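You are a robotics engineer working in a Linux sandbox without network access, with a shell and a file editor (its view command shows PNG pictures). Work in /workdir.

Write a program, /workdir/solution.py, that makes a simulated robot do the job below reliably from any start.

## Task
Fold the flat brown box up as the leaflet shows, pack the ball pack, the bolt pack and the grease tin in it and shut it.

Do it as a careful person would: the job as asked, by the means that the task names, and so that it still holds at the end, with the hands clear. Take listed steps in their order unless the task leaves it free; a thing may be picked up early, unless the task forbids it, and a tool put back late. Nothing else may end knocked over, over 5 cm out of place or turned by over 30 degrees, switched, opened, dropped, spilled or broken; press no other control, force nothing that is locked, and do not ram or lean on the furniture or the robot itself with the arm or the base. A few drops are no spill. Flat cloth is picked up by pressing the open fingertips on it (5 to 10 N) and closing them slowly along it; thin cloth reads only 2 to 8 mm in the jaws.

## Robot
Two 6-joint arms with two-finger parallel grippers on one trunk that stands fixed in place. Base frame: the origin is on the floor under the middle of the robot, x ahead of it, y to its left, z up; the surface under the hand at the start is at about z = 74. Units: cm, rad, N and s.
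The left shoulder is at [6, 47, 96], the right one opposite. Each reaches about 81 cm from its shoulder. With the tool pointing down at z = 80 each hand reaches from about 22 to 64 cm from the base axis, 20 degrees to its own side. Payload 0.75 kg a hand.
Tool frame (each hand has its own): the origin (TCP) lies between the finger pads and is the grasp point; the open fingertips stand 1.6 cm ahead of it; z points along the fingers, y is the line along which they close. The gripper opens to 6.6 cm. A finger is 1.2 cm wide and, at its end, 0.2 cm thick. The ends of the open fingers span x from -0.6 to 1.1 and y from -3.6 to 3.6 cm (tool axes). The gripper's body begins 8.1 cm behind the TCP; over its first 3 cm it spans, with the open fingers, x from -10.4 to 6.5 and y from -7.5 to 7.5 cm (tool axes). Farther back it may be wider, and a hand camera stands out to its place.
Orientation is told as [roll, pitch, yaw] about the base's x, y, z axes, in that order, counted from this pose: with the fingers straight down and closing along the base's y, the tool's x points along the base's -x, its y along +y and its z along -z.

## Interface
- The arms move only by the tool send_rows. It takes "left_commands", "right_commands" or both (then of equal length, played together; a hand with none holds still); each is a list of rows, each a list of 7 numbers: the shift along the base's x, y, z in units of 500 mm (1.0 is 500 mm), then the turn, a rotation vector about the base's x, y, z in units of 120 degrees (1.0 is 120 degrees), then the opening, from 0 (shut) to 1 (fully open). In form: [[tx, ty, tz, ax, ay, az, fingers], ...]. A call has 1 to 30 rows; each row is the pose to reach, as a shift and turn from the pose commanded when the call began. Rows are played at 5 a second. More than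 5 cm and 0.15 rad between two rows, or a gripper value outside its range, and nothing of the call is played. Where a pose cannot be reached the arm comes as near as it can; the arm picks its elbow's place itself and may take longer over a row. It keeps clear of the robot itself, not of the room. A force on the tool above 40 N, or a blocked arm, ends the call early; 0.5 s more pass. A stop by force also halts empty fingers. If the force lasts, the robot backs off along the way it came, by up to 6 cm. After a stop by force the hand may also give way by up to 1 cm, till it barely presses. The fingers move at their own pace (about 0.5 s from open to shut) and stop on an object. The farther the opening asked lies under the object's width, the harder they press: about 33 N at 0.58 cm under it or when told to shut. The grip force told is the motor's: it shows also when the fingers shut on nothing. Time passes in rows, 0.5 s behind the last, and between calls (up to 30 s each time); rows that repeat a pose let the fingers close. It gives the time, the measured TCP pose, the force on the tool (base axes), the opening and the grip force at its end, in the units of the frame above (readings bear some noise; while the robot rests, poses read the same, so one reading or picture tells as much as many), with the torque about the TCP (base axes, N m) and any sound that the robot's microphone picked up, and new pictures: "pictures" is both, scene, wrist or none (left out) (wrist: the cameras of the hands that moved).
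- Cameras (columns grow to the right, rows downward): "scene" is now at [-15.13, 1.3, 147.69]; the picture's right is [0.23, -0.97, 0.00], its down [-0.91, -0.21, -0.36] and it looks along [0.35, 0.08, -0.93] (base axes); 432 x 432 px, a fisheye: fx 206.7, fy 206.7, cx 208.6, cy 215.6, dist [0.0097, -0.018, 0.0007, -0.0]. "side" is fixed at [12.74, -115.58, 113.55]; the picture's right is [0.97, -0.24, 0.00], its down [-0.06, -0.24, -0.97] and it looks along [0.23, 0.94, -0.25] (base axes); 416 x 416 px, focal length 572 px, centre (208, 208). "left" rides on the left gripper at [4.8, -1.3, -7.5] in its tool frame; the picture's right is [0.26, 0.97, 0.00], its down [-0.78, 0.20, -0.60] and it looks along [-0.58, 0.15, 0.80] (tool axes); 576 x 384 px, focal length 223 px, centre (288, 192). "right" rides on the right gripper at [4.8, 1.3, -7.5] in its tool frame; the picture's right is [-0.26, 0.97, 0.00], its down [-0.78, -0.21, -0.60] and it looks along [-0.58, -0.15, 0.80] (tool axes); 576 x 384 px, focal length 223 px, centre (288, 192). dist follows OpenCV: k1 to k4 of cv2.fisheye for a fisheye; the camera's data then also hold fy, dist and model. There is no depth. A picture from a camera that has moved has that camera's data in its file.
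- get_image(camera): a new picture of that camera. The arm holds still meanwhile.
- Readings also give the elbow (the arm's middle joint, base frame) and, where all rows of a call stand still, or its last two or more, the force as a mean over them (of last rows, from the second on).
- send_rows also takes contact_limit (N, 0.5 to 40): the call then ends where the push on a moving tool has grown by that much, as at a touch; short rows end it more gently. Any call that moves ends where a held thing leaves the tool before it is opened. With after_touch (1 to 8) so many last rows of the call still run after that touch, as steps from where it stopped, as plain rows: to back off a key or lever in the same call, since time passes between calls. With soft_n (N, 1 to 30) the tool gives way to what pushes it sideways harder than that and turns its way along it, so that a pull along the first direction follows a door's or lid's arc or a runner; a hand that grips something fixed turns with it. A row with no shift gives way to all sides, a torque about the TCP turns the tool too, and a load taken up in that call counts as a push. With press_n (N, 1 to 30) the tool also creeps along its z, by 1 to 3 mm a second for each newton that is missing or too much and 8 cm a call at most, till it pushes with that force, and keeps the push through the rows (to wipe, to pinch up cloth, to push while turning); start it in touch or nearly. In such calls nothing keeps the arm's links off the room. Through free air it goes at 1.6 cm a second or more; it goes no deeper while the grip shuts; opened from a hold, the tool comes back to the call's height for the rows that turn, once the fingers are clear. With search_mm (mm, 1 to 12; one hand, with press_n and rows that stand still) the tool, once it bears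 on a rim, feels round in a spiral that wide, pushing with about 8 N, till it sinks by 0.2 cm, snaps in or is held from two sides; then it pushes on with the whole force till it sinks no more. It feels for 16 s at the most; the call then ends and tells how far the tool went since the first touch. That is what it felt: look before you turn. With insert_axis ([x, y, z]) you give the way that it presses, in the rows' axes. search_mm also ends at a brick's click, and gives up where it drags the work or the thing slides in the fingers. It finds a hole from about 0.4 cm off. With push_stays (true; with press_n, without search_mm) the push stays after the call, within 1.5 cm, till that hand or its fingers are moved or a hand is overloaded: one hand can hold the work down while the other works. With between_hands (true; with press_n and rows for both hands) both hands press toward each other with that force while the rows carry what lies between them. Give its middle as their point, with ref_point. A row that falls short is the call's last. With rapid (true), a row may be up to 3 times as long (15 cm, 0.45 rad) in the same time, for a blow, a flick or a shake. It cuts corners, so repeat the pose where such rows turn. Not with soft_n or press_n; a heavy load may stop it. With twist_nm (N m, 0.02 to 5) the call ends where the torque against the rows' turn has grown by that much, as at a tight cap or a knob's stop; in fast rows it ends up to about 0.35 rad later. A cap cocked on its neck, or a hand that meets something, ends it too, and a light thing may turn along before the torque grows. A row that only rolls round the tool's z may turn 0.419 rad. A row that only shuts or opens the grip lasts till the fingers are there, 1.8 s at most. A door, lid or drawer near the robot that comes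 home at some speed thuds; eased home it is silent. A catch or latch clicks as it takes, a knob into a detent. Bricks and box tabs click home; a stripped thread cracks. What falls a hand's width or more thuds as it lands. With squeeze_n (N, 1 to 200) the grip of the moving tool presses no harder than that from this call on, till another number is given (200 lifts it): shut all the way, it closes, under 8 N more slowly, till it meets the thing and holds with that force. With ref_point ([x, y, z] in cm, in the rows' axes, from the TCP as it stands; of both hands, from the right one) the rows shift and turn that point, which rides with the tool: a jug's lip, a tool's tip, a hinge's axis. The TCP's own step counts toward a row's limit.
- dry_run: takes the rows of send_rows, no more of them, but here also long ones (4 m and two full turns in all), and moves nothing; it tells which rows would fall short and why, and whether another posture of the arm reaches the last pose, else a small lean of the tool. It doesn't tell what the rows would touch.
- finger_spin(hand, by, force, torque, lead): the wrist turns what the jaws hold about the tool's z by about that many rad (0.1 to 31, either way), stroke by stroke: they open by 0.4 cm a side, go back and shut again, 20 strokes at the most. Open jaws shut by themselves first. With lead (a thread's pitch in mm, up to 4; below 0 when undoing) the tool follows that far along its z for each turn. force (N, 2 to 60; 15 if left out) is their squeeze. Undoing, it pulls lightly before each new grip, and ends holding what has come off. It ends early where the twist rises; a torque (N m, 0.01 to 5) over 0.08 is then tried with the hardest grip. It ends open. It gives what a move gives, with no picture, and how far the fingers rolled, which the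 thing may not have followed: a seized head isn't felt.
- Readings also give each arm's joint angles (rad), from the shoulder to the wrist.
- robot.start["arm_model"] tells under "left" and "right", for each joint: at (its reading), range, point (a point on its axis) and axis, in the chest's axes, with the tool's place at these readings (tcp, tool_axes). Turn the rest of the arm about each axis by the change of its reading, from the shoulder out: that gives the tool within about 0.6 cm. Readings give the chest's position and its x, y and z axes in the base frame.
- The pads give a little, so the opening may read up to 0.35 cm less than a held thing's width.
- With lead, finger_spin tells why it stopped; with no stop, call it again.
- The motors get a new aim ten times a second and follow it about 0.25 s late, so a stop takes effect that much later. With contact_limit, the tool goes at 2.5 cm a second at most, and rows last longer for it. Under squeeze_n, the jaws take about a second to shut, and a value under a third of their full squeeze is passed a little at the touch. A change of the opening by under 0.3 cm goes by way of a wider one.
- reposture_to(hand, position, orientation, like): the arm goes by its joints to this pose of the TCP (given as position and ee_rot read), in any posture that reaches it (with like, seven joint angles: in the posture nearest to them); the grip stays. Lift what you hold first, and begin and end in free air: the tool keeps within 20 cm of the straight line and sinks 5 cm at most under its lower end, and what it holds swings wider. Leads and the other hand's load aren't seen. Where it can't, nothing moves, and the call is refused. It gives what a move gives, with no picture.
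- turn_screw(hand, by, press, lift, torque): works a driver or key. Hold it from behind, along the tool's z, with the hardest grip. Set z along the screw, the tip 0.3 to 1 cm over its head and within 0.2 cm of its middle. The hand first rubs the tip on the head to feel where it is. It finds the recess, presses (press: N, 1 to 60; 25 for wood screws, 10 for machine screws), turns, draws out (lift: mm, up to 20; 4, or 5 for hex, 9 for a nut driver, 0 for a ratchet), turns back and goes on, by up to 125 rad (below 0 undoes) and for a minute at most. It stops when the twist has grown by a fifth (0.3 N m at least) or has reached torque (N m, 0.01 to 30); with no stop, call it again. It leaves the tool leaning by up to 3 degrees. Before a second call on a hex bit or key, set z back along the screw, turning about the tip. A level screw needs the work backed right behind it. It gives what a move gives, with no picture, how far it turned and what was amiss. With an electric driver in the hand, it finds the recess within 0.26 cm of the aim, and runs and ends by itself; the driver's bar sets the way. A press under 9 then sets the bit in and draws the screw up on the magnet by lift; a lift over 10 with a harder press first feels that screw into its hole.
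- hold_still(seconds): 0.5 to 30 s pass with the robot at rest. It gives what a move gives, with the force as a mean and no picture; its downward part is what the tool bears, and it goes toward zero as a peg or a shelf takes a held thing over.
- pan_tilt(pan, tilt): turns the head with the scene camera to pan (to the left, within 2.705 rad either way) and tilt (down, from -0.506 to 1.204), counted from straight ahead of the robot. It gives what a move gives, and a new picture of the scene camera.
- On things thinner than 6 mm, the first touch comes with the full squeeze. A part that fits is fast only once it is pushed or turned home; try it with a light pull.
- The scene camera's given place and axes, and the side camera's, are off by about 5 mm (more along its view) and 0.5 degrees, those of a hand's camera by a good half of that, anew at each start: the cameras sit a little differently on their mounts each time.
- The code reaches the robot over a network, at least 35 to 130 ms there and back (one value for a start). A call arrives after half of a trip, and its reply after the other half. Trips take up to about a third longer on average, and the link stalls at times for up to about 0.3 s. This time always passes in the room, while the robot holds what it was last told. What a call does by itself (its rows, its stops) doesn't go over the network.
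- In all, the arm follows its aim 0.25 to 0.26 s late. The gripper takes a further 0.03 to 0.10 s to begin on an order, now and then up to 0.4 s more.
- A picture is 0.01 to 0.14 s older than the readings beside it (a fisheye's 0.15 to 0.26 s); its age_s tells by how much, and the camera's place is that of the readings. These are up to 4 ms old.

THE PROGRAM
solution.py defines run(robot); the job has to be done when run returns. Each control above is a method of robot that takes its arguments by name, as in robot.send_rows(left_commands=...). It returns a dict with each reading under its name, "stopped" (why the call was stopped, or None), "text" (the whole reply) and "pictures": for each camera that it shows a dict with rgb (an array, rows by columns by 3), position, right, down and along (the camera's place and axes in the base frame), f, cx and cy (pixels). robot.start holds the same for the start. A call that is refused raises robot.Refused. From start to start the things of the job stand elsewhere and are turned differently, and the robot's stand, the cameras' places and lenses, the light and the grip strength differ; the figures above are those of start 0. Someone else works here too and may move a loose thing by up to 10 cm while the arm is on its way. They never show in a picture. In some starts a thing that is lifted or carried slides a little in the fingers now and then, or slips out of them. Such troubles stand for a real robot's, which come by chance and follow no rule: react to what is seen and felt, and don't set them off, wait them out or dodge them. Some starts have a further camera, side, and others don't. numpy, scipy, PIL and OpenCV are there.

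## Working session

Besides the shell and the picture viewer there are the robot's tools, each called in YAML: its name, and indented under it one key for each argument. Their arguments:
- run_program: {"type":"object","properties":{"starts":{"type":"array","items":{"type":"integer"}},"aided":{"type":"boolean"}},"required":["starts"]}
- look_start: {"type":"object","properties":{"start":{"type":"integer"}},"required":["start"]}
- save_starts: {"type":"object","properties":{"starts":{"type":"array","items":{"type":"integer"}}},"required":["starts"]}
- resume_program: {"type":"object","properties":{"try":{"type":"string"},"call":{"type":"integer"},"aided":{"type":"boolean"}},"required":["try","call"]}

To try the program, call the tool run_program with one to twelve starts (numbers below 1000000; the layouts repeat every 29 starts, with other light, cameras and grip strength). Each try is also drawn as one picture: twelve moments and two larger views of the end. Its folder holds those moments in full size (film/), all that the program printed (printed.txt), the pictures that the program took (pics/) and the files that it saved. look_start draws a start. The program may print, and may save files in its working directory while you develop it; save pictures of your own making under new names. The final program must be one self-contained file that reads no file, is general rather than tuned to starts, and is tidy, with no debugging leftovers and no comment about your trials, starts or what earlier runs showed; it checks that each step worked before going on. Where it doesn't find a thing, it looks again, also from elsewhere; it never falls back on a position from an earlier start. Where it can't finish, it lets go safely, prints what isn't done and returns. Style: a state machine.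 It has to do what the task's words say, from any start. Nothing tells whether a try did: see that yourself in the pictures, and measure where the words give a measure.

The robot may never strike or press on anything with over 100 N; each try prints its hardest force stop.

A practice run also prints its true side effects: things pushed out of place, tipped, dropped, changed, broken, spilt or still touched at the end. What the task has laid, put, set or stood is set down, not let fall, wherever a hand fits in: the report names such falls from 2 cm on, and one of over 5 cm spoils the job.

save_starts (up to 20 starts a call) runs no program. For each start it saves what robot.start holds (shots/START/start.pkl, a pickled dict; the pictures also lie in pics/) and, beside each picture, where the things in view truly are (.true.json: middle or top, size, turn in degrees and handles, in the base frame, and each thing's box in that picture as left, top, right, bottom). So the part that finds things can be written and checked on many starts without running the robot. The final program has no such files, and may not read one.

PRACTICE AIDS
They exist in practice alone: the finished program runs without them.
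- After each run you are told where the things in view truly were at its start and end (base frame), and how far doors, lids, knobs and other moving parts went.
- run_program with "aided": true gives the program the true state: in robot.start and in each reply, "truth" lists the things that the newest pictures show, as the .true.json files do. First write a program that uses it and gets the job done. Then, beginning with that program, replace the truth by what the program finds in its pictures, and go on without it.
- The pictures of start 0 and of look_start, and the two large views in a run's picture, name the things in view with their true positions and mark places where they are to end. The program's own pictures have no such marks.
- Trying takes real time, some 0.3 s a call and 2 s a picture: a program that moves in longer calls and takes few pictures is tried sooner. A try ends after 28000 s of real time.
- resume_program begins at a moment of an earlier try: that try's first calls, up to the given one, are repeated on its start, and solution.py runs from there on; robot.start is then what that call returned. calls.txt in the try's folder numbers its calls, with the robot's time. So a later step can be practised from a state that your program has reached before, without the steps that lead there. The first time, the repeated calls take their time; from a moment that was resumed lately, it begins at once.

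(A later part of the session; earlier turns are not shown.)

```bash
cd /workdir && cat dev/tab.py dev/lay.py dev/full.py dev/fake.py dev/mk.py dev/harness.py; grep -n "class Table" -A45 /tmp/src_061/e_items.py
```

```text
import sys; sys.path.insert(0,'/workdir/dev')
from plans import *
NL={0:(25,39),1:(25,39),2:(25,44),3:(25,44),4:(20,34),5:(20,34),6:(20,39),7:(30,39),8:(20,34),9:(20,49),10:(25,34),11:(25,39),12:(25,39),13:(30,44),14:(20,34),15:(20,34),16:(20,34),17:(30,44),18:(30,44),19:(20,34),20:(30,29),21:(25,34),22:(30,39),23:(20,34),24:(15,39),25:(20,44),26:(20,34),27:(25,29),28:(20,44)}
for n,f in firsts():
    N,L=NL[n%29]
    try: t=g['Table'](g['Camera'](pic(f)))
    except Exception as e: print(n,e); continue
    xs=t.xs
    print('%2d %3d dn %4.1f dl %4.1f df %4.1f'%(n%29,n,t.near-max(N,22),t.left-L,t.leaflet-N-35),'| near len %.0f false %.0f'%(t.lengths[abs(xs-t.near)<1].max(),t.lengths[(xs>t.near+2)&(xs<38)].max()),'| foot %.2f false %.2f'%(t.b[abs(xs-t.leaflet)<1].max(),t.b[(xs>t.near+20)&(xs<t.leaflet-2)].max()))
import glob,pickle,json,numpy as np
g={'__name__':'s'}; exec(compile(''.join(open(f).read() for f in sorted(glob.glob('/workdir/src/*.py'))),'s','exec'),g)
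for n in range(29):
    T={}
    for f in glob.glob(f'/workdir/shots/{n}/pics/*.true.json'):
        for x in json.load(open(f))['things']: T[x['name']]=x
    S=pickle.load(open(f'/workdir/shots/{n}/start.pkl','rb'))
    def p(k): return '%5.1f %5.1f'%tuple(T[k]['centre'][:2]) if k in T else '     -     '
    b=T['flat brown box']
    print('%2d box'%n,p('flat brown box'),'%4.0f'%(b['yaw']%360-180),'| leaf',p('leaflet'),'| tape',p('masking tape'),'| glue',p('glue stick'),'| stapler',p('stapler'),'|',p('ball pack'),'|',p('bolt pack'),'|',p('grease tin'))
    if n in (0,24): 
        for k in T:
            if not k.startswith('flat'): print('     ',T[k])
pass
# runs solution.py against an ideal kinematic robot (no vision, no checks): code slips, reach, joint limits, clearances
import pickle,sys,os,numpy as np,tempfile,json,glob
from scipy.spatial import cKDTree
from scipy.spatial.transform import Rotation
N=sys.argv[1] if len(sys.argv)>1 else '2'
S=pickle.load(open(f'/workdir/shots/{N}/start.pkl','rb'))
T={x['name']:x for x in json.load(open(glob.glob(f'/workdir/shots/{N}/pics/*scene.true.json')[0]))['things']}
src=open('/workdir/solution.py').read(); os.chdir(tempfile.mkdtemp()); g={'__name__':'solution'}; exec(compile(src,'solution.py','exec'),g)
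vec,matrix,TIP=g['vec'],g['matrix'],g['TIP']
def grid(x,y,h,d=0.9):
    G=np.meshgrid(*[np.linspace(a,b,max(2,int((b-a)/d)+1)) for a,b in (x,y,h)]); return np.stack([G[0].ravel(),G[1].ravel(),1.55-G[2].ravel()],1)
BODY=np.vstack([grid((-2.5,2.5),(-7.6,7.6),(8.7,11.2)),grid((4,6.2),(-2.5,2.5),(8.6,10.8)),grid((-11.5,-3),(-2.3,2.3),(11.5,15.5)),grid((-3,3),(-3,3),(11,24))])
def cloud(w):
    P=[BODY]
    for h in np.arange(0,8.7,0.8):
        t=min(h/6.2,1)
        for s in (-1,1): P.append(grid((-0.15-2.7*t,0.9+1.95*t),sorted((s*(w/2+0.4*t),s*(w/2+0.2+2.5*t))),(h,h)))
    return np.vstack(P)
LO=np.array([-3.05,-1.81,0.25,-3.05,-1.83,-3.05]); HI=np.array([3.05,1.22,3.1,3.05,2.2,3.05])
class R:
    class Refused(Exception): pass
    start=S; t=0
    def __init__(s):
        s.A={h:g['Arm'](h,S) for h in g['HANDS']}; s.P={h:[a.command.tip,a.command.rotation,a.q,6.6] for h,a in s.A.items()}; s.saved()
    def saved(s):
        if g['SAVED']:
            import base64
            for h,d in pickle.loads(base64.b64decode(g['SAVED']))['arms'].items(): s.P[h]=[d['command'][1]['tip'],d['command'][1]['rotation'],d['q'],6.6]
    def __getattr__(s,n):
        def f(**k):
            O={h:list(p) for h,p in s.P.items()}; warn={}; rows=[k.get(h+'_commands') for h in O]; cnt=max(len(r or []) for r in rows)
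            s.t+=cnt*0.2+0.6+k.get('seconds',0)
            for i in range(cnt):
                for h,r in zip(O,rows):
                    if not r: continue
                    a=np.vstack([np.zeros(7),r]); assert len(r)<=30 and np.linalg.norm(np.diff(a[:,:3],axis=0),axis=1).max()<0.1
                    p=O[h][0]+50*np.array(r[i][:3]); Rm=matrix(np.radians(120)*np.array(r[i][3:6]))@O[h][1]; q=s.A[h].inverse(p,Rm,s.P[h][2]); s.P[h]=[p,Rm,q,r[i][6]*6.6]
                    reach=np.linalg.norm(p-20*Rm[:,2]-vec(6,47*s.A[h].side,96))
                    if reach>58.5: warn[h+' reach']=max(warn.get(h+' reach',0),round(reach,1))
                    if (q<LO+0.1).any() or (q>HI-0.1).any(): warn[h+' joints']=np.round(np.degrees(q))
                    if abs(q[4])<0.4: warn[h+' q5']=min(warn.get(h+' q5',99),round(abs(np.degrees(q[4]))))
                if i%2==0 or i==cnt-1:
                    C={h:p[0]+cloud(p[3])@p[1].T for h,p in s.P.items()}
                    gap=cKDTree(C['left']).query(C['right'])[0].min()
                    if gap<2.5: warn['gap']=min(warn.get('gap',9),round(gap,1))
                    for h,P in C.items():
                        pl=np.min(np.hypot(np.maximum(P[:,0]-18,0),np.maximum(P[:,2]-83.3,0))); low=P[:len(BODY),2].min()-74
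                        if pl<1.5: warn[h+' plate']=min(warn.get(h+' plate',9),round(pl,1))
                        B=g['DEV'].job.box; Rr,Sh=B.poses(); pts=np.vstack([np.einsum('nij,nj->ni',Rr[k],p)+Sh[k] for p,k in((g['FACE_POINTS'],g['FACE_PANELS']),(g['EDGE_POINTS'],g['EDGE_PANELS']))])
                        d,ix=cKDTree(pts).query(P[:len(BODY)])
                        if d.min()<1.5: warn[h+' box '+g['NAMES'][np.r_[g['FACE_PANELS'],g['EDGE_PANELS']][ix[d.argmin()]]]]=round(d.min(),1)
                        if low<2.8: warn[h+' low']=min(warn.get(h+' low',9),round(low,1))
            if warn: g['log']('WARN',g['DEV'].n+1,*[f'{k}={v}' for k,v in warn.items()])
            r=dict(S); r['text']=''; r['stopped']=None; r['clock']=s.t
            for h,(p,Rm,q,w) in s.P.items():
                r[h+'_position']=p; r[h+'_ee_rot']=Rotation.from_matrix(Rm@g['TOOL_DOWN']).as_euler('xyz'); r[h+'_joint angles']=np.insert(q,2,0)
                r[h+'_grip_width']=w if w>0.1 else HELD[0]
            return r
        return f
g['Arm'].give=lambda s,q,p:(np.zeros(6),np.zeros(6))
HELD=[0.28]; g['Arm'].learn=lambda s:None; g['require']=lambda *a,**k:None
g['Tracker'].locate=lambda s,v:1; g['Tracker'].update=lambda s,v:1; g['Tracker'].favours=lambda s,*a:1; g['Tracker'].find_mount=lambda s,v:True
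_s=g['Tracker'].search
def search(s,v,t,st): return _s(s,v,t,st) if len(t)>60 else 1
g['Tracker'].search=search
def find(s,*a,**k):
    if s.centre is None: s.centre=vec(*T[s.name]['centre'][:2],74); s.yaw=T[s.name]['yaw']
    HELD[0]=s.size[int(not g['DEV'].job.grip_for(s)[2])]; return True
g['Item'].find=find
_aim=g['Arm'].aim
def aim(s,goal): s.lag=np.zeros(6); return _aim(s,goal)
g['Arm'].aim=aim
g['Job'].pry=(lambda p:lambda s,*a:0*p(s,*a))(g['Job'].pry); g['FAKE']=True; g['Hinge'].angle=lambda s:180
g['run'](R()); t=open('log.txt').read(); i=t.find('Traceback')
import re
if len(sys.argv)>2: print(t)
else:
    cur={}
    for l in t.split('\n'):
        if l.startswith('WARN'):
            for k,v in re.findall(r'([a-z][a-z0-9 ]*)=(\[[^]]*\]|[-0-9.]+)',l.split(' ',2)[2]):
                cur[k]=v if v[0]=='[' else (max if 'reach' in k else min)(float(v),cur.get(k,float(v)))
        elif l.startswith(('==','END')):
            print(' ',*[f'{k}={v}' for k,v in cur.items()],end='\n' if cur else ''); cur={}; print(l[:60],end=';')
    print()
if i>=0: print(t[i:])
import sys,glob,pickle,base64
# mk.py exp.py [run call]   builds the dev solution.py ;  mk.py final  builds the real one
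src=''.join(open(f).read() for f in sorted(glob.glob('/workdir/src/*.py')))
if sys.argv[1]=='final':
    open('/workdir/solution.py','w').write(src); sys.exit()
blob=None
if len(sys.argv)>2:
    d=glob.glob(f'/workdir/runs/{sys.argv[2]}*')[0]; f=open(d+'/states.pkl','rb'); have=[]
    try:
        while True:
            s=pickle.load(f); have.append(s['n'])
            if s['n']==int(sys.argv[3]): blob=base64.b64encode(pickle.dumps(s)).decode()
    except EOFError: pass
    assert blob, have
    print('resume',d.replace('/workdir/',''),sys.argv[3])
out=src+'\n'+open('/workdir/dev/harness.py').read()+f'\nSAVED={blob!r}\n'+open(sys.argv[1]).read()
compile(out,'solution.py','exec')
open('/workdir/solution.py','w').write(out)
# ---------------------------------------------------------------- DEV HARNESS
import pickle, base64, json, time
LOG = open('log.txt', 'a')
def log(*a): print(*a, file=LOG, flush=True)
def f2(v, n=2): return '[' + ' '.join(f'{x:.{n}f}' for x in np.ravel(v)) + ']'
TRUE_NAME = {'back wall': 'back wall', 'right back ear': 'near back ear', 'left back ear': 'far back ear', 'right front ear': 'near front ear', 'left front ear': 'far front ear', 'right side': 'near side', 'left side': 'far side', 'lid': 'lid', 'right lid wing': 'near wing', 'left lid wing': 'far wing', 'front wall': 'front wall', 'wall top': 'wall top', 'inner wall': 'inner wall', 'lid flap': 'flap'}
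def short(n): return {"far wing":"FWG","near wing":"NWG"}.get(n) or ("".join(w[0] for w in n.split()).upper() if " " in n else n)
class DEV: n = 0; truth = {}; job = None; angles = {}; clock = 0; hist = []; state = ''
class DevRobot:
    def __init__(s, robot):
        s._r = robot; s.start = robot.start; s.Refused = robot.Refused; s._truth(robot.start)
    def _truth(s, r):
        DEV.clock = r.get('clock', DEV.clock)
        for t in r.get('truth') or []:
            n = t['name'].replace('flat brown box ', ''); DEV.truth[n] = t
            if n in TRUE_NAME: DEV.angles[TRUE_NAME[n]] = t['now']
    def __getattr__(s, name):
        f = getattr(s._r, name)
        def call(**k):
            dump()
            if name == 'send_rows' and DEV.state in FILM: k['pictures'] = 'wrist'
            try: r = f(**k)
            except s._r.Refused as e:
                log(DEV.n, 'REFUSED', name, e); raise
            DEV.n += 1; s._truth(r)
            for l in r['text'].split('\n'):
                if l.strip() and not l.startswith(('clock', 'left_', 'right_', 'chest', 'head', 'left joints', 'right joints', 'truth', 'taken', 'stops so far')): log(DEV.n, '  !', l[:260])
            return r
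        return call
def plain(o):
    if isinstance(o, Goal): return ('Goal', o.__dict__)
    if isinstance(o, Table): return ('Table', {k: (v.astype(np.float16) if k == 'room' else v) for k, v in o.__dict__.items()})
    if isinstance(o, Item): return None
    if isinstance(o, list) and o and isinstance(o[0], Item): return ('Items', [{k: v for k, v in i.__dict__.items() if k != 'tint'} for i in o])
    return o
def state():
    j = DEV.job; g = j.rig
    return dict(n=DEV.n, clicks=g.clicks, state=DEV.state, arms={h: {k: plain(v) for k, v in a.__dict__.items()} for h, a in g.arms.items()},
                box={k: v for k, v in g.box.__dict__.items() if k != 'arms'}, truth=DEV.truth, angles=DEV.angles,
                job={k: plain(v) for k, v in j.__dict__.items() if k not in ('rig', 'box', 'arms', 'robot')})
PENDING = {}
def dump():
    if DEV.job is not None and DEV.n in PENDING:
        with open('states.pkl', 'ab') as f: pickle.dump(PENDING.pop(DEV.n), f)
def mark():
    if DEV.job is not None: PENDING[DEV.n] = pickle.loads(pickle.dumps(state()))
def restore(j, blob):
    s = pickle.loads(base64.b64decode(blob)); DEV.n = s['n']; DEV.truth = s['truth']; DEV.angles = s['angles']; j.rig.clicks = s.get('clicks', 0)
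    def un(v):
        if not (isinstance(v, tuple) and len(v) == 2 and isinstance(v[0], str)): return v
        if v[0] == 'Goal': return Goal(**v[1])
        if v[0] == 'Table': t = Table.__new__(Table); t.__dict__.update(v[1]); return t
        if v[0] == 'Items':
            out = things_to_pack()
            for i, d in zip(out, v[1]): i.__dict__.update({k: w for k, w in d.items() if k != 'berth'})
            return out
        return v
    for h, d in s['arms'].items(): j.rig.arms[h].__dict__.update({k: un(v) for k, v in d.items()})
    j.rig.box.__dict__.update(s['box']); j.__dict__.update({k: un(v) for k, v in s['job'].items()})
def status():
    b = DEV.job.rig.box; t = DEV.truth.get('flat brown box'); o = f'est{f2(b.x[:2],1)} {np.degrees(b.x[2]):.1f}'
    if t: o += f" T{f2(t['centre'],1)} {t['yaw']%360-180:.0f}" + (f" tilt{t['tilt']}" if t['tilt'] else '')
    for c in CREASES:
        if abs(b.angle(c)) > 2 or abs(DEV.angles.get(c, 0)) > 2: o += f" {short(c)}={b.angle(c):.0f}" + (f"/{DEV.angles[c]:.0f}" if c in DEV.angles else '')
    return o
_move = Rig.move
def move(self, paths, *a, **k):
    try: return _move(self, paths, *a, **k)
    except Trouble as e:
        log(DEV.n, 'STOP', e); raise
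    finally:
        o = f'{DEV.n} t={DEV.clock:.0f}'
        for h in (HANDS if VERBOSE > 1 else paths):
            arm = self.arms[h]; B = self.box.axes; p, R = arm.true_tip()
            o += f" |{h[0]} {f2(self.tip(h))} d{f2((p-arm.goal.tip)@B)} e{np.degrees(np.linalg.norm(rotvec(R@arm.goal.rotation.T))):.1f} F{f2(arm.force@B,0)} w{arm.width:.2f}"
        log(o); mark()
        if DEV.state in FILM: log('     ', status())
Rig.move = move
_update = Tracker.update
def update(self, view, *a, **k):
    r = _update(self, view, *a, **k)
    if DEV.job is not None: log(DEV.n, 'see', view.name, r, status()); mark()
    return r
Tracker.update = update
_wait = Rig.wait
def wait(self, s): _wait(self, s); mark()
Rig.wait = wait
_view = Rig.view
def view(self, c):
    v = _view(self, c); mark(); return v
Rig.view = view
VERBOSE = 1
_find = Item.find
def find(self, *a, **k):
    r = _find(self, *a, **k); t = DEV.truth.get(self.name)
    if r: log(DEV.n, 'item', self.name, f2(self.centre[:2], 1), self.yaw, *((f2(t['centre'], 1), (t['yaw'] + 90) % 180 - 90) if t else ())); mark()
    return r
Item.find = find
def peek(cam='scene'):
    DEV.job.rig.view(cam); log(DEV.n, 'peek', cam, status())
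def traced(cls, name, label):
    f = getattr(cls, name)
    def g(self, *a, **k):
        r = f(self, *a, **k); log(DEV.n, label, *[x for x in a if isinstance(x, (str, dict, int, float))], '->', round(float(r), 2)); return r
    setattr(cls, name, g)
traced(Tracker, 'favours', 'favours'); traced(Job, 'pry', 'pry'); traced(Hinge, 'angle', 'hinge'); traced(Tracker, 'search', 'search')
_init = Job.__init__
def init(self, robot):
    _init(self, robot); DEV.job = self
    if SAVED: restore(self, SAVED)
Job.__init__ = init
_states_of = states_of
def states_of(job):
    states = _states_of(job); order = list(states); skip = set(order[:order.index(BEGIN)]) if BEGIN else set()
    def wrap(name, action):
        def f():
            if name in skip: skip.discard(name); return
            if name == UNTIL: raise KeyboardInterrupt
            DEV.state = name; mark(); log('==', name, DEV.n, f't={DEV.clock:.0f}')
            if name in BEFORE: BEFORE.pop(name)(job)
            try: action()
            except Trouble as e: log('== TROUBLE', name, DEV.n, e); raise
            if PEEK and not FAKE: peek('scene')
        return f
    return {n: (wrap(n, a), b) for n, (a, b) in states.items()}
_run = run
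def run(robot):
    try:
        if 'experiment' in globals(): experiment(Job(DevRobot(robot)))
        else: _run(DevRobot(robot))
    except KeyboardInterrupt: pass
    except Exception:
        import traceback; log(traceback.format_exc())
    finally: dump(); log('END', DEV.n, f't={DEV.clock:.0f}', status())
FILM = (); FAKE = False; BEGIN = UNTIL = None; PEEK = True; BEFORE = {}
def sync(*names):
    """dev only: take crease angles from the truth"""
    for c in names or CREASES:
        if c in DEV.angles: DEV.job.box.expect(c, DEV.angles[c], 3 if abs(DEV.angles[c]) > 1 else 0.2)
    mark()
54:class Table:
55-    """The table's near and left edges, and where it is bare, from a picture of the scene."""
56-
57-    CELL = 0.4
58-
59-    def __init__(self, camera):
60-        self.xs, self.ys = np.arange(14, 70, self.CELL), np.arange(-2, 56, self.CELL)
61-        plan = cv2.GaussianBlur(camera.plan_view(self.xs, self.ys, TABLE).astype(np.float32), (0, 0), 0.8)
62-        plan /= np.median(plan[(self.xs > 33) & (self.xs < 58)][:, (self.ys > 18) & (self.ys < 32)])
63-        along_x, along_y = (np.abs(np.roll(plan, 2, k) - np.roll(plan, -2, k)).max(2) for k in (0, 1))
64-        self.left = self.first_edge(self.ys, np.percentile(along_y[(self.xs > 33) & (self.xs < 58)], 40, 0), self.ys > 25)
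65-        stretch = (self.ys > self.left - 24) & (self.ys < self.left - 2)
66-        self.near = self.first_edge(self.xs[::-1], np.percentile(along_x[:, stretch], 40, 1)[::-1], self.xs[::-1] < 38)
67-        self.room = cv2.distanceTransform((np.hypot(along_x, along_y) < 0.25).astype(np.uint8), cv2.DIST_L2, 5) * self.CELL
68-
69-    @staticmethod
70-    def first_edge(places, steps, allowed):
71-        for k in np.flatnonzero(allowed[:-4]):
72-            if steps[k] > 0.07 and steps[k] == steps[k:k + 4].max():
73-                return places[k]
74-        raise Trouble("an edge of the table doesn't show")
75-
76-    def bare_spots(self, radius):
77-        """Points of the table that have nothing within that radius."""
78-        x, y = np.meshgrid(self.xs, self.ys, indexing="ij")
79-        bare = (self.room > radius) & (x > self.near + radius) & (y < self.left - radius)
80-        return np.c_[x[bare], y[bare], np.full(bare.sum(), TABLE)]
81-
82-
```

```bash
cd /workdir && python3 dev/lay.py; cat dev/plans.py; ls shots/20/pics; cat dev/ov.py
```

```text
 0 box  39.0  -2.7  -28 | leaf      -      | tape      -      | glue      -      | stapler      -      |  36.6  17.8 |  42.8  33.5 |  50.2  20.5
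      {'name': 'ball pack', 'centre': [36.6, 17.8, 75.0], 'size': [5.4, 3.8, 2.0], 'yaw': -179.0, 'tilt': 0, 'foot_top_z': [74.0, 76.0], 'box': [131, 0, 173, 18]}
      {'name': 'bolt pack', 'centre': [42.8, 33.5, 75.0], 'size': [5.6, 3.4, 2.0], 'yaw': -44.0, 'tilt': 0, 'foot_top_z': [74.0, 76.0], 'box': [251, 52, 299, 101]}
      {'name': 'grease tin', 'centre': [50.2, 20.5, 75.0], 'size': [5.4, 5.4, 2.1], 'yaw': -164.0, 'tilt': 0, 'foot_top_z': [74.0, 76.1], 'box': [158, 89, 200, 129]}
 1 box  38.9  -7.2  -26 | leaf      -      | tape      -      | glue      -      | stapler      -      |  30.5  18.0 |  45.0  20.7 |  60.4  14.5
 2 box  40.1  -5.7    6 | leaf      -      | tape      -      | glue      -      | stapler      -      |  46.1  25.2 |  58.5  23.0 |  33.4  19.5
 3 box  40.8  -5.9  -22 | leaf      -      | tape      -      | glue      -      | stapler      -      |  30.8  17.8 |  51.4  17.1 |  49.5  25.8
 4 box  36.9 -10.9   -8 | leaf      -      | tape      -      | glue      -      | stapler      -      |  32.3  12.2 |  45.7  21.0 |  52.1   8.6
 5 box  37.2 -16.6    6 | leaf      -      | tape      -      | glue      -      | stapler      -      |  29.7  25.6 |  53.2  10.7 |  42.9  12.5
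 6 box  32.9  -7.3   18 | leaf  64.7 -12.1 | tape      -      | glue      -      | stapler      -      |  29.6  22.8 |  44.5  32.7 |  44.0  19.3
 7 box  44.0 -11.6    3 | leaf      -      | tape      -      | glue      -      | stapler      -      |  36.9  14.0 |  49.2  21.2 |  59.3  20.9
 8 box  36.0 -15.1   -4 | leaf  64.3 -19.5 | tape      -      | glue      -      | stapler      -      |  28.0   9.9 |  44.8  10.4 |  55.1   8.5
 9 box  38.0  -3.5  -20 | leaf      -      | tape      -      | glue      -      | stapler      -      |  28.5  35.3 |  51.1  26.3 |  29.0  19.8
10 box  37.2  -9.1    2 | leaf      -      | tape  72.0  24.0 | glue      -      | stapler      -      |  41.8  13.8 |  51.6  19.8 |  34.9  24.9
11 box  44.0  -6.0    6 | leaf      -      | tape      -      | glue      -      | stapler      -      |  57.8  27.9 |  31.5  25.0 |  44.9  22.2
12 box  43.5  -8.3   -6 | leaf      -      | tape      -      | glue      -      | stapler      -      |  31.2  21.9 |  60.9  26.4 |  57.4  13.7
13 box  44.3  -8.2   14 | leaf      -      | tape      -      | glue      -      | stapler      -      |  34.7  23.8 |  55.9  14.5 |  59.9  22.9
14 box  37.7 -11.0  -24 | leaf      -      | tape      -      | glue      -      | stapler      -      |  54.6  10.7 |  31.2  14.7 |  40.7  17.2
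15 box  33.5 -17.1    6 | leaf      -      | tape  67.0  24.0 | glue  70.0  11.0 | stapler      -      |  32.1  20.6 |  40.2  13.6 |  45.3   5.0
16 box  38.9 -12.9  -19 | leaf      -      | tape      -      | glue      -      | stapler      -      |  31.4  22.2 |  39.8  13.9 |  52.7  24.8
17 box  41.3  -7.7    4 | leaf      -      | tape      -      | glue      -      | stapler      -      |  38.9  20.0 |  43.9  30.0 |  56.6  18.8
18 box  45.2  -8.1    8 | leaf      -      | tape      -      | glue      -      | stapler      -      |  33.9  22.5 |  39.7  14.8 |  61.4  27.2
19 box  35.6 -15.1   -7 | leaf  64.3 -18.7 | tape      -      | glue      -      | stapler      -      |  59.4   8.7 |  30.0  10.7 |  41.0  23.9
20 box  43.7 -23.2  -24 | leaf      -      | tape      -      | glue      -      | stapler      -      |  66.2  11.2 |  52.9  -0.8 |  56.5  10.2
21 box  43.5 -19.5  -19 | leaf      -      | tape      -      | glue      -      | stapler      -      |  44.4  12.3 |  51.4  23.3 |  54.1  11.0
22 box  46.8  -5.4    2 | leaf      -      | tape      -      | glue      -      | stapler      -      |  41.3  23.2 |  65.8  18.9 |  56.1  26.3
23 box  39.8 -19.7   -4 | leaf  64.4 -18.7 | tape      -      | glue      -      | stapler      -      |  29.0  14.4 |  55.1  12.4 |  44.1  22.3
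24 box  29.1 -10.4   -2 | leaf  59.7 -14.0 | tape      -      | glue  65.0  16.0 | stapler      -      |  37.6  21.3 |  28.4  16.9 |  48.0  25.9
      {'name': 'ball pack', 'centre': [37.6, 21.3, 75.0], 'size': [5.4, 3.8, 2.0], 'yaw': -36.0, 'tilt': 0, 'foot_top_z': [74.0, 76.0], 'box': [261, 65, 308, 115]}
      {'name': 'bolt pack', 'centre': [28.4, 16.9, 75.0], 'size': [5.6, 3.4, 2.0], 'yaw': 145.0, 'tilt': 0, 'foot_top_z': [74.0, 76.0], 'box': [240, 0, 289, 31]}
      {'name': 'grease tin', 'centre': [48.0, 25.9, 75.0], 'size': [5.4, 5.4, 2.1], 'yaw': -176.0, 'tilt': 0, 'foot_top_z': [74.0, 76.1], 'box': [280, 145, 311, 177]}
      {'name': 'leaflet', 'centre': [59.7, -14.0, 87.3], 'size': [42.0, 19.3, 26.5], 'yaw': -90.0, 'tilt': 0, 'foot_top_z': [74.0, 100.5], 'box': [0, 102, 184, 366]}
      {'name': 'glue stick', 'centre': [65.0, 16.0, 78.8], 'size': [2.5, 2.4, 9.7], 'yaw': -90.0, 'tilt': 0, 'foot_top_z': [74.0, 83.7], 'box': [210, 213, 234, 258]}
25 box  37.1  -3.3  -15 | leaf      -      | tape      -      | glue      -      | stapler      -      |  45.2  20.8 |  27.9  23.4 |  33.5  34.7
26 box  38.3 -17.2    2 | leaf  64.2 -19.6 | tape      -      | glue      -      | stapler      -      |  37.4  23.7 |  33.8  15.6 |  55.1  11.0
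27 box  39.2 -19.1   13 | leaf      -      | tape      -      | glue      -      | stapler      -      |  30.9  19.4 |  48.7  10.9 |  48.8   1.8
28 box  39.8  -9.6   -6 | leaf  64.1 -11.8 | tape      -      | glue      -      | stapler      -      |  30.2  34.5 |  33.2  20.2 |  52.5  18.8
import glob,pickle,json,numpy as np,cv2,re,sys
from PIL import Image
g={'__name__':'s'}; exec(compile(''.join(open(f).read() for f in sorted(glob.glob('/workdir/src/*.py'))),'s','exec'),g)
def pic(f):
    d=json.load(open(f.replace('.png','.json'))); d['rgb']=np.array(Image.open(f).convert('RGB')); return d
def firsts():
    out=[]
    for r in ('052','053','061','062','063','064','065','066'):
        for d in sorted(glob.glob(f'/workdir/runs/{r}_start*')):
            f=sorted(x for x in glob.glob(d+'/pics/0*_scene.png') if '000_' not in x)
            if f: out.append((int(re.search(r'start(\d+)',d)[1]),f[0]))
    return sorted(out,key=lambda a:(a[0]%29,a[0]))
if __name__=='__main__':
    tiles={}
    for n,f in firsts():
        c=g['Camera'](pic(f))
        try: t=g['Table'](c); print(n%29,n,'near %.1f left %.1f'%(t.near,t.left),np.round(c.eye,1))
        except Exception as e: print(n,e)
        xs,ys=np.arange(90,10,-0.4),np.arange(55,-65,-0.4)
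        p=c.plan_view(xs,ys,74.0).copy()
        for x in range(20,90,10): cv2.line(p,(0,int((90-x)/0.4)),(8,int((90-x)/0.4)),(255,0,0)); cv2.putText(p,str(x),(10,int((90-x)/0.4)+4),0,0.3,(255,0,0))
        for y in range(-60,55,10): cv2.line(p,(int((55-y)/0.4),192),(int((55-y)/0.4),200),(255,255,0))
        cv2.putText(p,str(n),(260,20),0,0.7,(255,0,0),2); tiles[n%29]=p
    T=[tiles[k] for k in sorted(tiles)]; T+=[0*T[0]]*(-len(T)%5)
    Image.fromarray(np.vstack([np.hstack(T[i:i+5]) for i in range(0,len(T),5)])).save('/workdir/v/o.png')
000_left.json
000_left.png
000_left.true.json
000_right.json
000_right.png
000_right.true.json
000_scene.json
000_scene.png
000_scene.true.json
000_side.json
000_side.png
000_side.true.json
# ov.py RUN cols width name[:l,t,r,b][@call] ...  pictures with the model drawn in -> v/o.png
import sys,glob,pickle,json
from PIL import Image,ImageDraw
exec(''.join(open(f).read() for f in sorted(glob.glob('/workdir/src/[a-e]*.py'))))
def states(d):
    out={}; f=open(d+'/states.pkl','rb')
    try:
        while True: s=pickle.load(f); out[s['n']]=s
    except EOFError: return out
S0=pickle.load(open('/workdir/shots/10/start.pkl','rb'))
def rebuild(s):
    arms={h:Arm(h,S0) for h in HANDS}
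    for h,dd in s['arms'].items(): arms[h].__dict__.update(pickle.loads(pickle.dumps({k:v for k,v in dd.items() if k not in('goal','command')})))
    tr=Tracker(arms); tr.__dict__.update(pickle.loads(pickle.dumps(s['box']))); return arms,tr
def picture(p):
    j=json.load(open(p[:-4]+'.json')); j['rgb']=np.array(Image.open(p).convert('RGB')); return j
def rundir(r): return glob.glob(f'/workdir/runs/{r}*')[0]
def pics(d):
    """call number -> picture files"""
    return sorted(glob.glob(d+'/pics/*.png'))
if __name__=='__main__':
    d=rundir(sys.argv[1]); cols=int(sys.argv[2]); w=int(sys.argv[3]); ST=states(d); ims=[]
    for a in sys.argv[4:]:
        a,*at=a.split('@'); n,*c=a.split(':'); p=sorted(glob.glob(f'{d}/pics/{n}*.png'))[0]; pic=picture(p); cam=p[:-4].split('_')[-1]
        crop=tuple(map(int,c[0].split(','))) if c else (0,0,*pic['rgb'].shape[1::-1]); k=w/(crop[2]-crop[0])
        im=Image.fromarray((255*(pic['rgb']/255.)**0.75).astype(np.uint8)).crop(crop).resize((w,int(k*(crop[3]-crop[1]))),Image.LANCZOS); D=ImageDraw.Draw(im)
        if at:
            arms,tr=rebuild(ST[int(at[0])]); v=View(cam,pic,arms); C=tr.camera(v)[0]
            _,_,px,_,oc=tr.edges(v,C,tr.poses())
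            for q,o in zip((px+0.5-crop[:2])*k,oc): D.ellipse([q[0]-1,q[1]-1,q[0]+1,q[1]+1],fill=(0,255,255) if o else (0,255,0))
            for h,arm in arms.items():
                t,R=arm.true_tip()
                for s in(-1,1):
                    q=(C.project(np.array([t+R@vec(x,s*arm.width/2,0) for x in(-.5,.5)]))+0.5-crop[:2])*k; D.line(q.ravel().tolist(),fill=(255,0,0))
        if cam in HANDS: im=im.rotate(180)
        ImageDraw.Draw(im).text((3,3),p.split('/')[-1][:-4],fill=(255,255,0)); ims.append(im)
    rows=[ims[i:i+cols] for i in range(0,len(ims),cols)]
    W=Image.new('RGB',(cols*w,sum(max(i.size[1] for i in r) for r in rows))); y=0
    for r in rows:
        for k,i in enumerate(r): W.paste(i,(k*w,y))
        y+=max(i.size[1] for i in r)
    W.save('/workdir/v/o.png')
```

```bash
cd /workdir && cat src/c_track.py
```

```text
# ---------------------------------------------------------------- seeing the box

class Camera:
    """A picture with its camera's place."""

    def __init__(self, picture):
        self.picture = picture
        self.eye = vec(*picture["position"])
        self.axes = np.column_stack([picture[key] for key in ("right", "down", "along")])
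        self.f = picture["f"]

    def move(self, pivot, rotation, shift):
        self.eye, self.axes = pivot + rotation @ (self.eye - pivot) + shift, rotation @ self.axes

    def project(self, points):
        """Pixel columns and rows, counted from the middle of the first pixel."""
        local, p = (points - self.eye) @ self.axes, self.picture
        if p.get("model") == "fisheye":
            radius = np.maximum(np.hypot(local[..., 0], local[..., 1]), 1e-9)
            angle = np.arctan2(radius, local[..., 2])
            scale = angle * np.polyval([*p["dist"][::-1], 1], angle ** 2) / radius
        else:
            scale = 1 / np.maximum(local[..., 2], 0.05)
        return local[..., :2] * scale[..., None] * (p["f"], p.get("fy", p["f"])) + (p["cx"] - 0.5, p["cy"] - 0.5)

    def plan_view(self, xs, ys, height):
        """The picture as it would look from above on a level plane; rows go with x, columns with y."""
        points = np.stack(np.broadcast_arrays(xs[:, None], ys[None], height), -1)
        pixels = self.project(points).astype(np.float32)
        return cv2.remap(self.picture["rgb"], pixels[..., 0], pixels[..., 1], cv2.INTER_LINEAR)


def brownness(rgb):
    rgb = rgb.astype(np.float32) + 10
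    return np.log(rgb[..., 0] / rgb[..., 2])


class View:
    """A picture's feature maps, with the state of the arms when it was taken."""

    def __init__(self, name, picture, arms):
        self.name, self.picture = name, picture
        smooth = cv2.GaussianBlur(picture["rgb"].astype(np.float32), (0, 0), 0.6)
        self.brown, self.light = brownness(smooth), np.log(smooth.mean(2) + 10)
        self.covered = np.zeros(self.brown.shape, np.uint8)
        self.blockers = np.vstack([arm.spheres() for hand, arm in arms.items() if hand != name])
        if name in arms:
            arm = self.arm = arms[name]
            self.q, self.width = arm.q, arm.width
            self.cover_fingers()

    def cover_fingers(self):
        camera = Camera(self.picture)
        point, rotation = self.arm.forward(self.q)[:2]
        for s in (-1, 1):
            corners = vec(*[(x, s * (self.width / 2 + y), z) for x, y, z in FINGER])
            hull = cv2.convexHull(np.clip(camera.project(point + corners @ rotation.T), -3000, 3000).astype(np.int32))
            cv2.fillConvexPoly(self.covered, hull, 1)
        self.covered = cv2.dilate(self.covered, np.ones((15, 15), np.uint8))

    def shows(self, camera, points):
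        """Which points lie in the picture with no arm before them."""
        distance = np.linalg.norm(points - camera.eye, axis=1, keepdims=True)
        balls = self.blockers[:, :3] - camera.eye
        ahead = (points - camera.eye) / distance @ balls.T
        along = np.clip(ahead, 0, distance)
        clear = ((balls ** 2).sum(1) - 2 * along * ahead + along ** 2 > self.blockers[:, 3] ** 2).all(1)
        pixels = camera.project(points)
        return clear & ((pixels > 2) & (pixels < vec(*self.brown.shape[::-1]) - 3)).all(1)

    def profiles(self, image, pixels, normals, offsets, order=1, outside=np.nan):
        at = pixels[:, None] + offsets[None, :, None] * normals[:, None]
        return map_coordinates(image, [at[..., 1], at[..., 0]], order=order, cval=outside)

    def steps(self, image, pixels, normals, reach):
        """How much the image falls across each normal, at offsets within the reach; NaN where it is covered."""
        offsets = np.arange(-reach - 1.5, reach + 1.6, 0.5)
        values = self.profiles(image, pixels, normals, offsets)
        values[self.profiles(self.covered, pixels, normals, offsets, 0, 1) > 0] = np.nan
        return values[:, :-6] - values[:, 6:], offsets[3:-3]


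FINGER = [(x, y, z) for z, xs, ys in ((1.55, (-0.15, 0.9), (0, 0.15)), (-3.0, (-2.2, 2.2), (0.3, 2.35)),
                                      (-4.7, (-2.9, 2.9), (0.4, 2.7))) for x in xs for y in ys]
FINGER_EDGES = [((0.88, 0, 1.55), (-0.12, 0, 1.55)), ((-0.12, 0, 1.55), (-0.72, 0.1, 0.05)),
                ((0.88, 0.1, 1.55), (1.18, 0.83, 0.05))]


def peaks(strength, offsets):
    """The place and height of each profile's highest peak."""
    strength = np.nan_to_num(strength)
    best, height = strength.argmax(1), strength.max(1)
    near = np.abs(np.arange(len(offsets)) - best[:, None]) < 5
    weight = np.clip(strength - 0.5 * height[:, None], 0, None) * near
    inside = (best > 0) & (best < len(offsets) - 1)
    return (weight * offsets).sum(1) / np.maximum(weight.sum(1), 1e-9), height * inside


class Tracker:
    """Kalman filter over the box's place and creases and the errors of the arms and cameras."""

    PLACE, ANGLES, SCENE, JITTER = slice(0, 3), slice(3, 17), slice(17, 23), slice(47, 53)
    JOINTS = {"left": slice(23, 29), "right": slice(35, 41)}
    STRETCH = {"left": slice(29, 32), "right": slice(41, 44)}
    MOUNT = {"left": slice(32, 35), "right": slice(44, 47)}

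    def __init__(self, arms):
        self.arms = arms
        self.x = np.zeros(53)
        self.x[0] = 40
        self.half_brown = dict.fromkeys((*HANDS, "scene"), 0.3)  # for each camera, the shade between card and table
        arm = [0.02, 0.015, 0.015, 0.05, 0.04, 0.04] + [0.15, 0.15, 0.4] + [0.3] * 3
        self.cov = np.diag(np.square([2, 2, 0.1] + [0.002] * 14 + [0.5] * 3 + [0.01] * 3 + 2 * arm + [0.1] * 6))

    @property
    def origin(self):
        return vec(self.x[0], self.x[1], TABLE)

    @property
    def axes(self):
        return spin(Z, self.x[2])

    def angle(self, crease):
        return np.degrees(self.x[3 + CREASES.index(crease)])

    def angles(self, supposed):
        """All creases' angles in radians, with some supposed to stand otherwise."""
        return [np.radians(supposed[name]) if name in supposed else angle
                for name, angle in zip(CREASES, self.x[self.ANGLES])]

    def poses(self, supposed=()):
        return panel_poses(self.x[self.PLACE], self.angles(supposed))

    def point(self, panel, flat, supposed=()):
        """Where a point of the flat blank is, in the box's frame."""
        rotations, shifts = self.poses(supposed)
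        return (rotations[NAMES.index(panel)] @ flat + shifts[NAMES.index(panel)] - self.origin) @ self.axes

    def reset(self, index, value, spread):
        self.x[index] = value
        self.cov[index, :] = self.cov[:, index] = 0
        self.cov[index, index] = spread ** 2

    def expect(self, crease, degrees, spread):
        self.reset(3 + CREASES.index(crease), np.radians(degrees), np.radians(spread))

    def loosen(self, shift, degrees):
        """The box may have moved by about that much."""
        self.cov[self.PLACE, self.PLACE] += np.diag(np.square([shift, shift, np.radians(degrees)]))

    def camera(self, view):
        """The view's camera at its true place, and the twist (about the origin) that each state gives it."""
        camera, x = Camera(view.picture), self.x
        twists = np.zeros((len(x), 6))

        def free(part, pivot):
            camera.move(pivot, matrix(x[part][3:]), x[part][:3])
            twists[part] = np.block([[np.eye(3), np.zeros((3, 3))], [np.cross(pivot, np.eye(3)), np.eye(3)]])

        if view.name == "scene":
            free(self.SCENE, camera.eye)
            return camera, twists
        hand = view.name
        read, read_axes = view.arm.forward(view.q)[:2]
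        true, axes, jacobian, joints = view.arm.forward(view.q + x[self.JOINTS[hand]])
        camera.move(read, axes @ read_axes.T, true - read + axes @ (x[self.STRETCH[hand]] + x[self.MOUNT[hand]]))
        twists[self.JOINTS[hand]] = np.c_[np.cross(joints, jacobian[3:].T), jacobian[3:].T]
        twists[self.STRETCH[hand], :3] = twists[self.MOUNT[hand], :3] = axes.T
        free(self.JITTER, true)
        return camera, twists

    def edges(self, view, camera, poses):
        """The card's edges that the camera sees with no card behind them: points, panels, pixels, outward normals."""
        rotations, shifts = poses[0][EDGE_PANELS], poses[1][EDGE_PANELS]
        points = np.einsum("nij,nj->ni", rotations, EDGE_POINTS) + shifts
        outward, face = np.einsum("nij,nj->ni", rotations, EDGE_NORMALS), rotations[:, :, 2]
        distance = np.linalg.norm(points - camera.eye, axis=1, keepdims=True)
        sight = (points - camera.eye) / distance
        across = unit(np.cross(np.cross(face, outward), sight))
        across *= np.sign((across * outward).sum(1, keepdims=True))
        seen = np.abs((face * sight).sum(1)) > 0.12
        seen &= first_card(poses, camera.eye, points - 0.05 * outward) > 1 - 0.5 / distance[:, 0]
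        points = points + face * np.sign((across * face).sum(1, keepdims=True)) * CARD / 2
        beyond = first_card(poses, camera.eye, points + across * np.maximum(3 * distance / camera.f, 0.3))
        seen &= np.isinf(beyond) & view.shows(camera, points)
        pixels = camera.project(points)
        tangent = camera.project(points + 0.05 * np.cross(face, outward)) - pixels
        normals = unit(tangent[:, ::-1] * (1, -1))
        normals *= np.sign((normals * (camera.project(points + 0.05 * across) - pixels)).sum(1, keepdims=True))
        return points[seen], EDGE_PANELS[seen], pixels[seen], normals[seen]

    def sensitivity(self, camera, twists, poses, points, panels, normals):
        """Pixels that each edge point moves along its normal, per unit of each state."""
        pixels = camera.project(points)
        slope = np.stack([((camera.project(points + 0.01 * e) - pixels) * normals).sum(1) / 0.01 for e in np.eye(3)], 1)
        twists = -twists
        twists[0, :3], twists[1, :3], twists[2] = X, Y, np.r_[np.cross(self.origin, Z), Z]
        for k, name in enumerate(CREASES, 1):
            axis, point = poses[0][k] @ PANELS[name][2], poses[0][k] @ vec(*PANELS[name][1], 0) + poses[1][k]
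            twists[2 + k] = np.r_[np.cross(point, axis), axis]
        rates = np.c_[slope, np.cross(points, slope)] @ twists.T
        rates[:, self.ANGLES] *= CARRIES[panels]
        return rates, np.linalg.norm(slope, axis=1)

    def update(self, view):
        """Fits the model to the card's outline. Returns 1 if the picture fits, -1 if not, 0 if it shows little."""
        for k, spread in zip(range(47, 53), [0.1] * 3 + [0.005] * 3):
            self.reset(k, 0, spread)
        prior, precision = self.x.copy(), np.linalg.inv(self.cov)
        cov, expected, count = self.cov, 0, 0
        for shrink in (1, 0.7, 0.45, 0.3, 0.18, 0.1, 0, 0):
            (camera, twists), poses = self.camera(view), self.poses()
            points, panels, pixels, normals = self.edges(view, camera, poses)
            if len(points) < 10:
                break
            rates, scale = self.sensitivity(camera, twists, poses, points, panels, normals)
            reach = np.clip(3 * shrink * np.sqrt(((rates @ self.cov) * rates).sum(1)), 2 + 0.2 * scale, 45)
            steps, offsets = view.steps(view.brown, pixels, normals, np.ceil(reach.max()))
            shown = np.isfinite(steps[:, len(offsets) // 2])
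            miss, height = peaks(steps * np.clip(1.5 - np.abs(offsets) / reach[:, None], 0, 1), offsets)
            found = shown & (height > 0.12)
            noise = np.hypot(0.5, 0.12 * scale)
            tolerance = np.maximum(noise, reach / 4)
            state = self.x
            for _ in range(5):
                residual = miss - rates @ (state - self.x)
                weight = found / (1 + (residual / tolerance) ** 2) ** 2 / (2 * np.hypot(noise, shrink * reach / 4)) ** 2
                cov = np.linalg.inv(precision + rates.T @ (weight[:, None] * rates))
                state = prior + cov @ rates.T @ (weight * (miss + rates @ (self.x - prior)))
            self.x = state
            expected, count = shown.sum(), (found & (np.abs(residual) < 2 * noise)).sum()
        fits = count >= max(expected / 2, 20)
        if fits:
            self.cov = (cov + cov.T) / 2
            on_edges = view.profiles(view.brown, pixels + miss[:, None] * normals, normals, np.zeros(1))
            self.half_brown[view.name] = np.median(on_edges[found])
        else:
            self.x = prior
        for hand, arm in self.arms.items():
            arm.offsets, arm.stretch = self.x[self.JOINTS[hand]].copy(), self.x[self.STRETCH[hand]].copy()
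        return 1 if fits else -int(expected >= 30 and count < 0.4 * expected)

    def locate(self, views):
        """Takes the place within 4 cm and 15 degrees of the supposed one where the card's outline shows best."""
        tries = vec(*product(np.linspace(-1, 1, 13), repeat=3))
        moves, scores = tries * (4, 4, np.radians(15)), -8 * (tries ** 2).sum(1)
        turns = matrix(moves[:, 2:] * Z)
        for view in views:
            camera = self.camera(view)[0]
            points, _, _, normals = self.edges(view, camera, self.poses())
            turned = (points - self.origin) @ turns.transpose(0, 2, 1) + self.origin
            pixels = camera.project(turned + (moves * (1, 1, 0))[:, None])
            across = normals * 0.6 * camera.f / np.linalg.norm(points - camera.eye, axis=1, keepdims=True)
            brown = np.where(view.covered, np.nan, view.brown)
            inside, outside = (map_coordinates(brown, (pixels + s * across).T[::-1], order=0, cval=np.nan)
                               for s in (-1, 1))
            scores += np.nansum(np.clip((inside - outside) / 0.25, -1, 1), 0)
        self.x[self.PLACE] += moves[scores.argmax()]
        self.loosen(0.7, 2.5)

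    def favours(self, first, second, *views):
        """Of the places where two sets of crease angles would look different, the share that looks like the first."""
        votes = np.concatenate([self.votes(view, first, second) for view in views])
        return (votes.sum() + 3) / (len(votes) + 6)

    def votes(self, view, first, second):
        """For each place where the two sets of angles would look different, whether it looks like the first."""
        camera, guesses = self.camera(view)[0], [self.poses(first), self.poses(second)]
        moving = CARRIES[FACE_PANELS][:, [CREASES.index(name) for name in {**first, **second}]].any(1)
        panels = FACE_PANELS[moving]
        points = np.vstack([np.einsum("nij,nj->ni", rotations[panels], FACE_POINTS[moving]) + shifts[panels]
                            for rotations, shifts in guesses])
        points = points[view.shows(camera, points)]
        columns, rows = np.round(camera.project(points)).astype(int).T
        card = [np.isfinite(first_card(poses, camera.eye, points)) for poses in guesses]
        telling = (card[0] != card[1]) & (view.covered[rows, columns] == 0)
        agrees = (view.brown[rows, columns] > self.half_brown[view.name]) == card[0]
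        return agrees[telling]

    def find_mount(self, view):
        """Finds how a hand's camera sits on its mount from where the open fingertips show."""
        point, rotation = view.arm.forward(view.q)[:2]
        ends = vec(*[[(x, s * (view.width / 2 + y), z) for x, y, z in edge] for s in (-1, 1) for edge in FINGER_EDGES])
        parts = np.linspace(0.2, 0.8, 7)[:, None, None]
        points = (ends[:, 0] + parts * (ends[:, 1] - ends[:, 0])).reshape(-1, 3)
        tangents = np.tile(ends[:, 1] - ends[:, 0], (len(parts), 1))
        middles = 0.3 * X + np.sign(points[:, 1:2]) * (view.width / 2 + 0.4) * Y
        camera, shift = Camera(view.picture), np.zeros(3)

        def pixels(local):
            return camera.project(point + (local - shift) @ rotation.T)

        for reach in (14, 8, 4, 3):
            at = pixels(points)
            normals = unit((pixels(points + 0.05 * tangents) - at)[:, ::-1] * (1, -1))
            normals *= np.sign((normals * (at - pixels(middles))).sum(1, keepdims=True))
            offsets = np.arange(-reach - 1, reach + 1.1, 0.5)
            values = np.exp(view.profiles(view.light, at, normals, offsets))
            miss, height = peaks(values[:, 4:] - values[:, :-4], offsets[2:-2])
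            rates = np.stack([((pixels(points - 0.01 * e) - at) * normals).sum(1) / 0.01 for e in np.eye(3)], 1)
            step = np.zeros(3)
            for _ in range(5):
                weight = (height > 15) / (1 + ((miss - rates @ step) / (reach / 3)) ** 2)
                precision = rates.T @ (weight[:, None] * rates) + 10 * np.eye(3)
                step = np.linalg.solve(precision, rates.T @ (weight * miss) - 10 * shift)
            shift = shift + step
        if np.mean((height > 15) & (np.abs(miss) < 1.5)) < 0.6:
            return False
        for k, value in enumerate(shift):
            self.reset(self.MOUNT[view.name].start + k, value, 0.05)
        return True

    def search(self, view, turns, stands):
        """Searches the table for the box's shape, in these turns and stands of its creases. Returns if it shows."""
        cell, span = 0.5, 36
        camera = self.camera(view)[0]
        xs, ys = np.arange(25 - span, 60 + span, cell), np.arange(-35 - span, 20 + span, cell)
        plan = camera.plan_view(xs, ys, TABLE + CARD)
        brown = brownness(plan)
        table = (xs[:, None] > 25) & (xs[:, None] < 65) & (np.abs(ys + 10) < 40) & (plan.max(2) > 70)
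        low, high = np.percentile(brown[table], (25, 94))
        evidence = np.clip((brown - (low + high) / 2) / (high - low + 1e-6) * 4, -1, 1)
        evidence = (evidence * (plan.max(2) > 70) * (xs[:, None] > 23)).astype(np.float32)
        found = []
        for stand, yaw in product(stands, self.x[2] + np.radians(turns)):
            shape = np.zeros((int(2 * span / cell) + 1,) * 2, np.float32)
            for rotation, shift, outline in zip(*panel_poses((*self.x[:2], yaw), self.angles(stand)), OUTLINES):
                rays = outline @ rotation.T + shift - camera.eye
                shadow = camera.eye + rays * (TABLE + CARD / 2 - camera.eye[2]) / rays[:, 2:]
                corners = ((shadow - self.origin)[:, 1::-1] + span) / cell
                cv2.fillConvexPoly(shape, np.round(corners).astype(np.int32), 1)
            shape = 2 * shape - cv2.dilate(shape, np.ones((9, 9), np.uint8))
            _, score, _, (column, row) = cv2.minMaxLoc(cv2.matchTemplate(evidence, shape, cv2.TM_CCORR))
            found.append((score / np.abs(shape).sum(), (xs[row] + span, ys[column] + span, yaw), stand))
        score, place, stand = max(found, key=lambda match: match[0])
        before = self.x.copy(), self.cov.copy()
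        self.x[self.PLACE] = place
        self.loosen(1.0, 3)
        for crease, degrees in stand.items():
            self.expect(crease, degrees, 7)
        if score > 0.4 and self.update(view) >= 0:
            return True
        self.x, self.cov = before
        return False
```

```bash
cd /workdir && python3 dev/plans.py > /dev/null; python3 -c "
from PIL import Image
im=Image.open('v/o.png'); print(im.size)
W,H=300,200
tiles=[im.crop(((k%5)*W,(k//5)*H,(k%5+1)*W,(k//5+1)*H)).resize((600,400)) for k in (20,21,24,27)]
o=Image.new('RGB',(1200,800))
for i,t in enumerate(tiles): o.paste(t,((i%2)*600,(i//2)*400))
o.save('v/o.png')"
```

```text
(1500, 1200)
```

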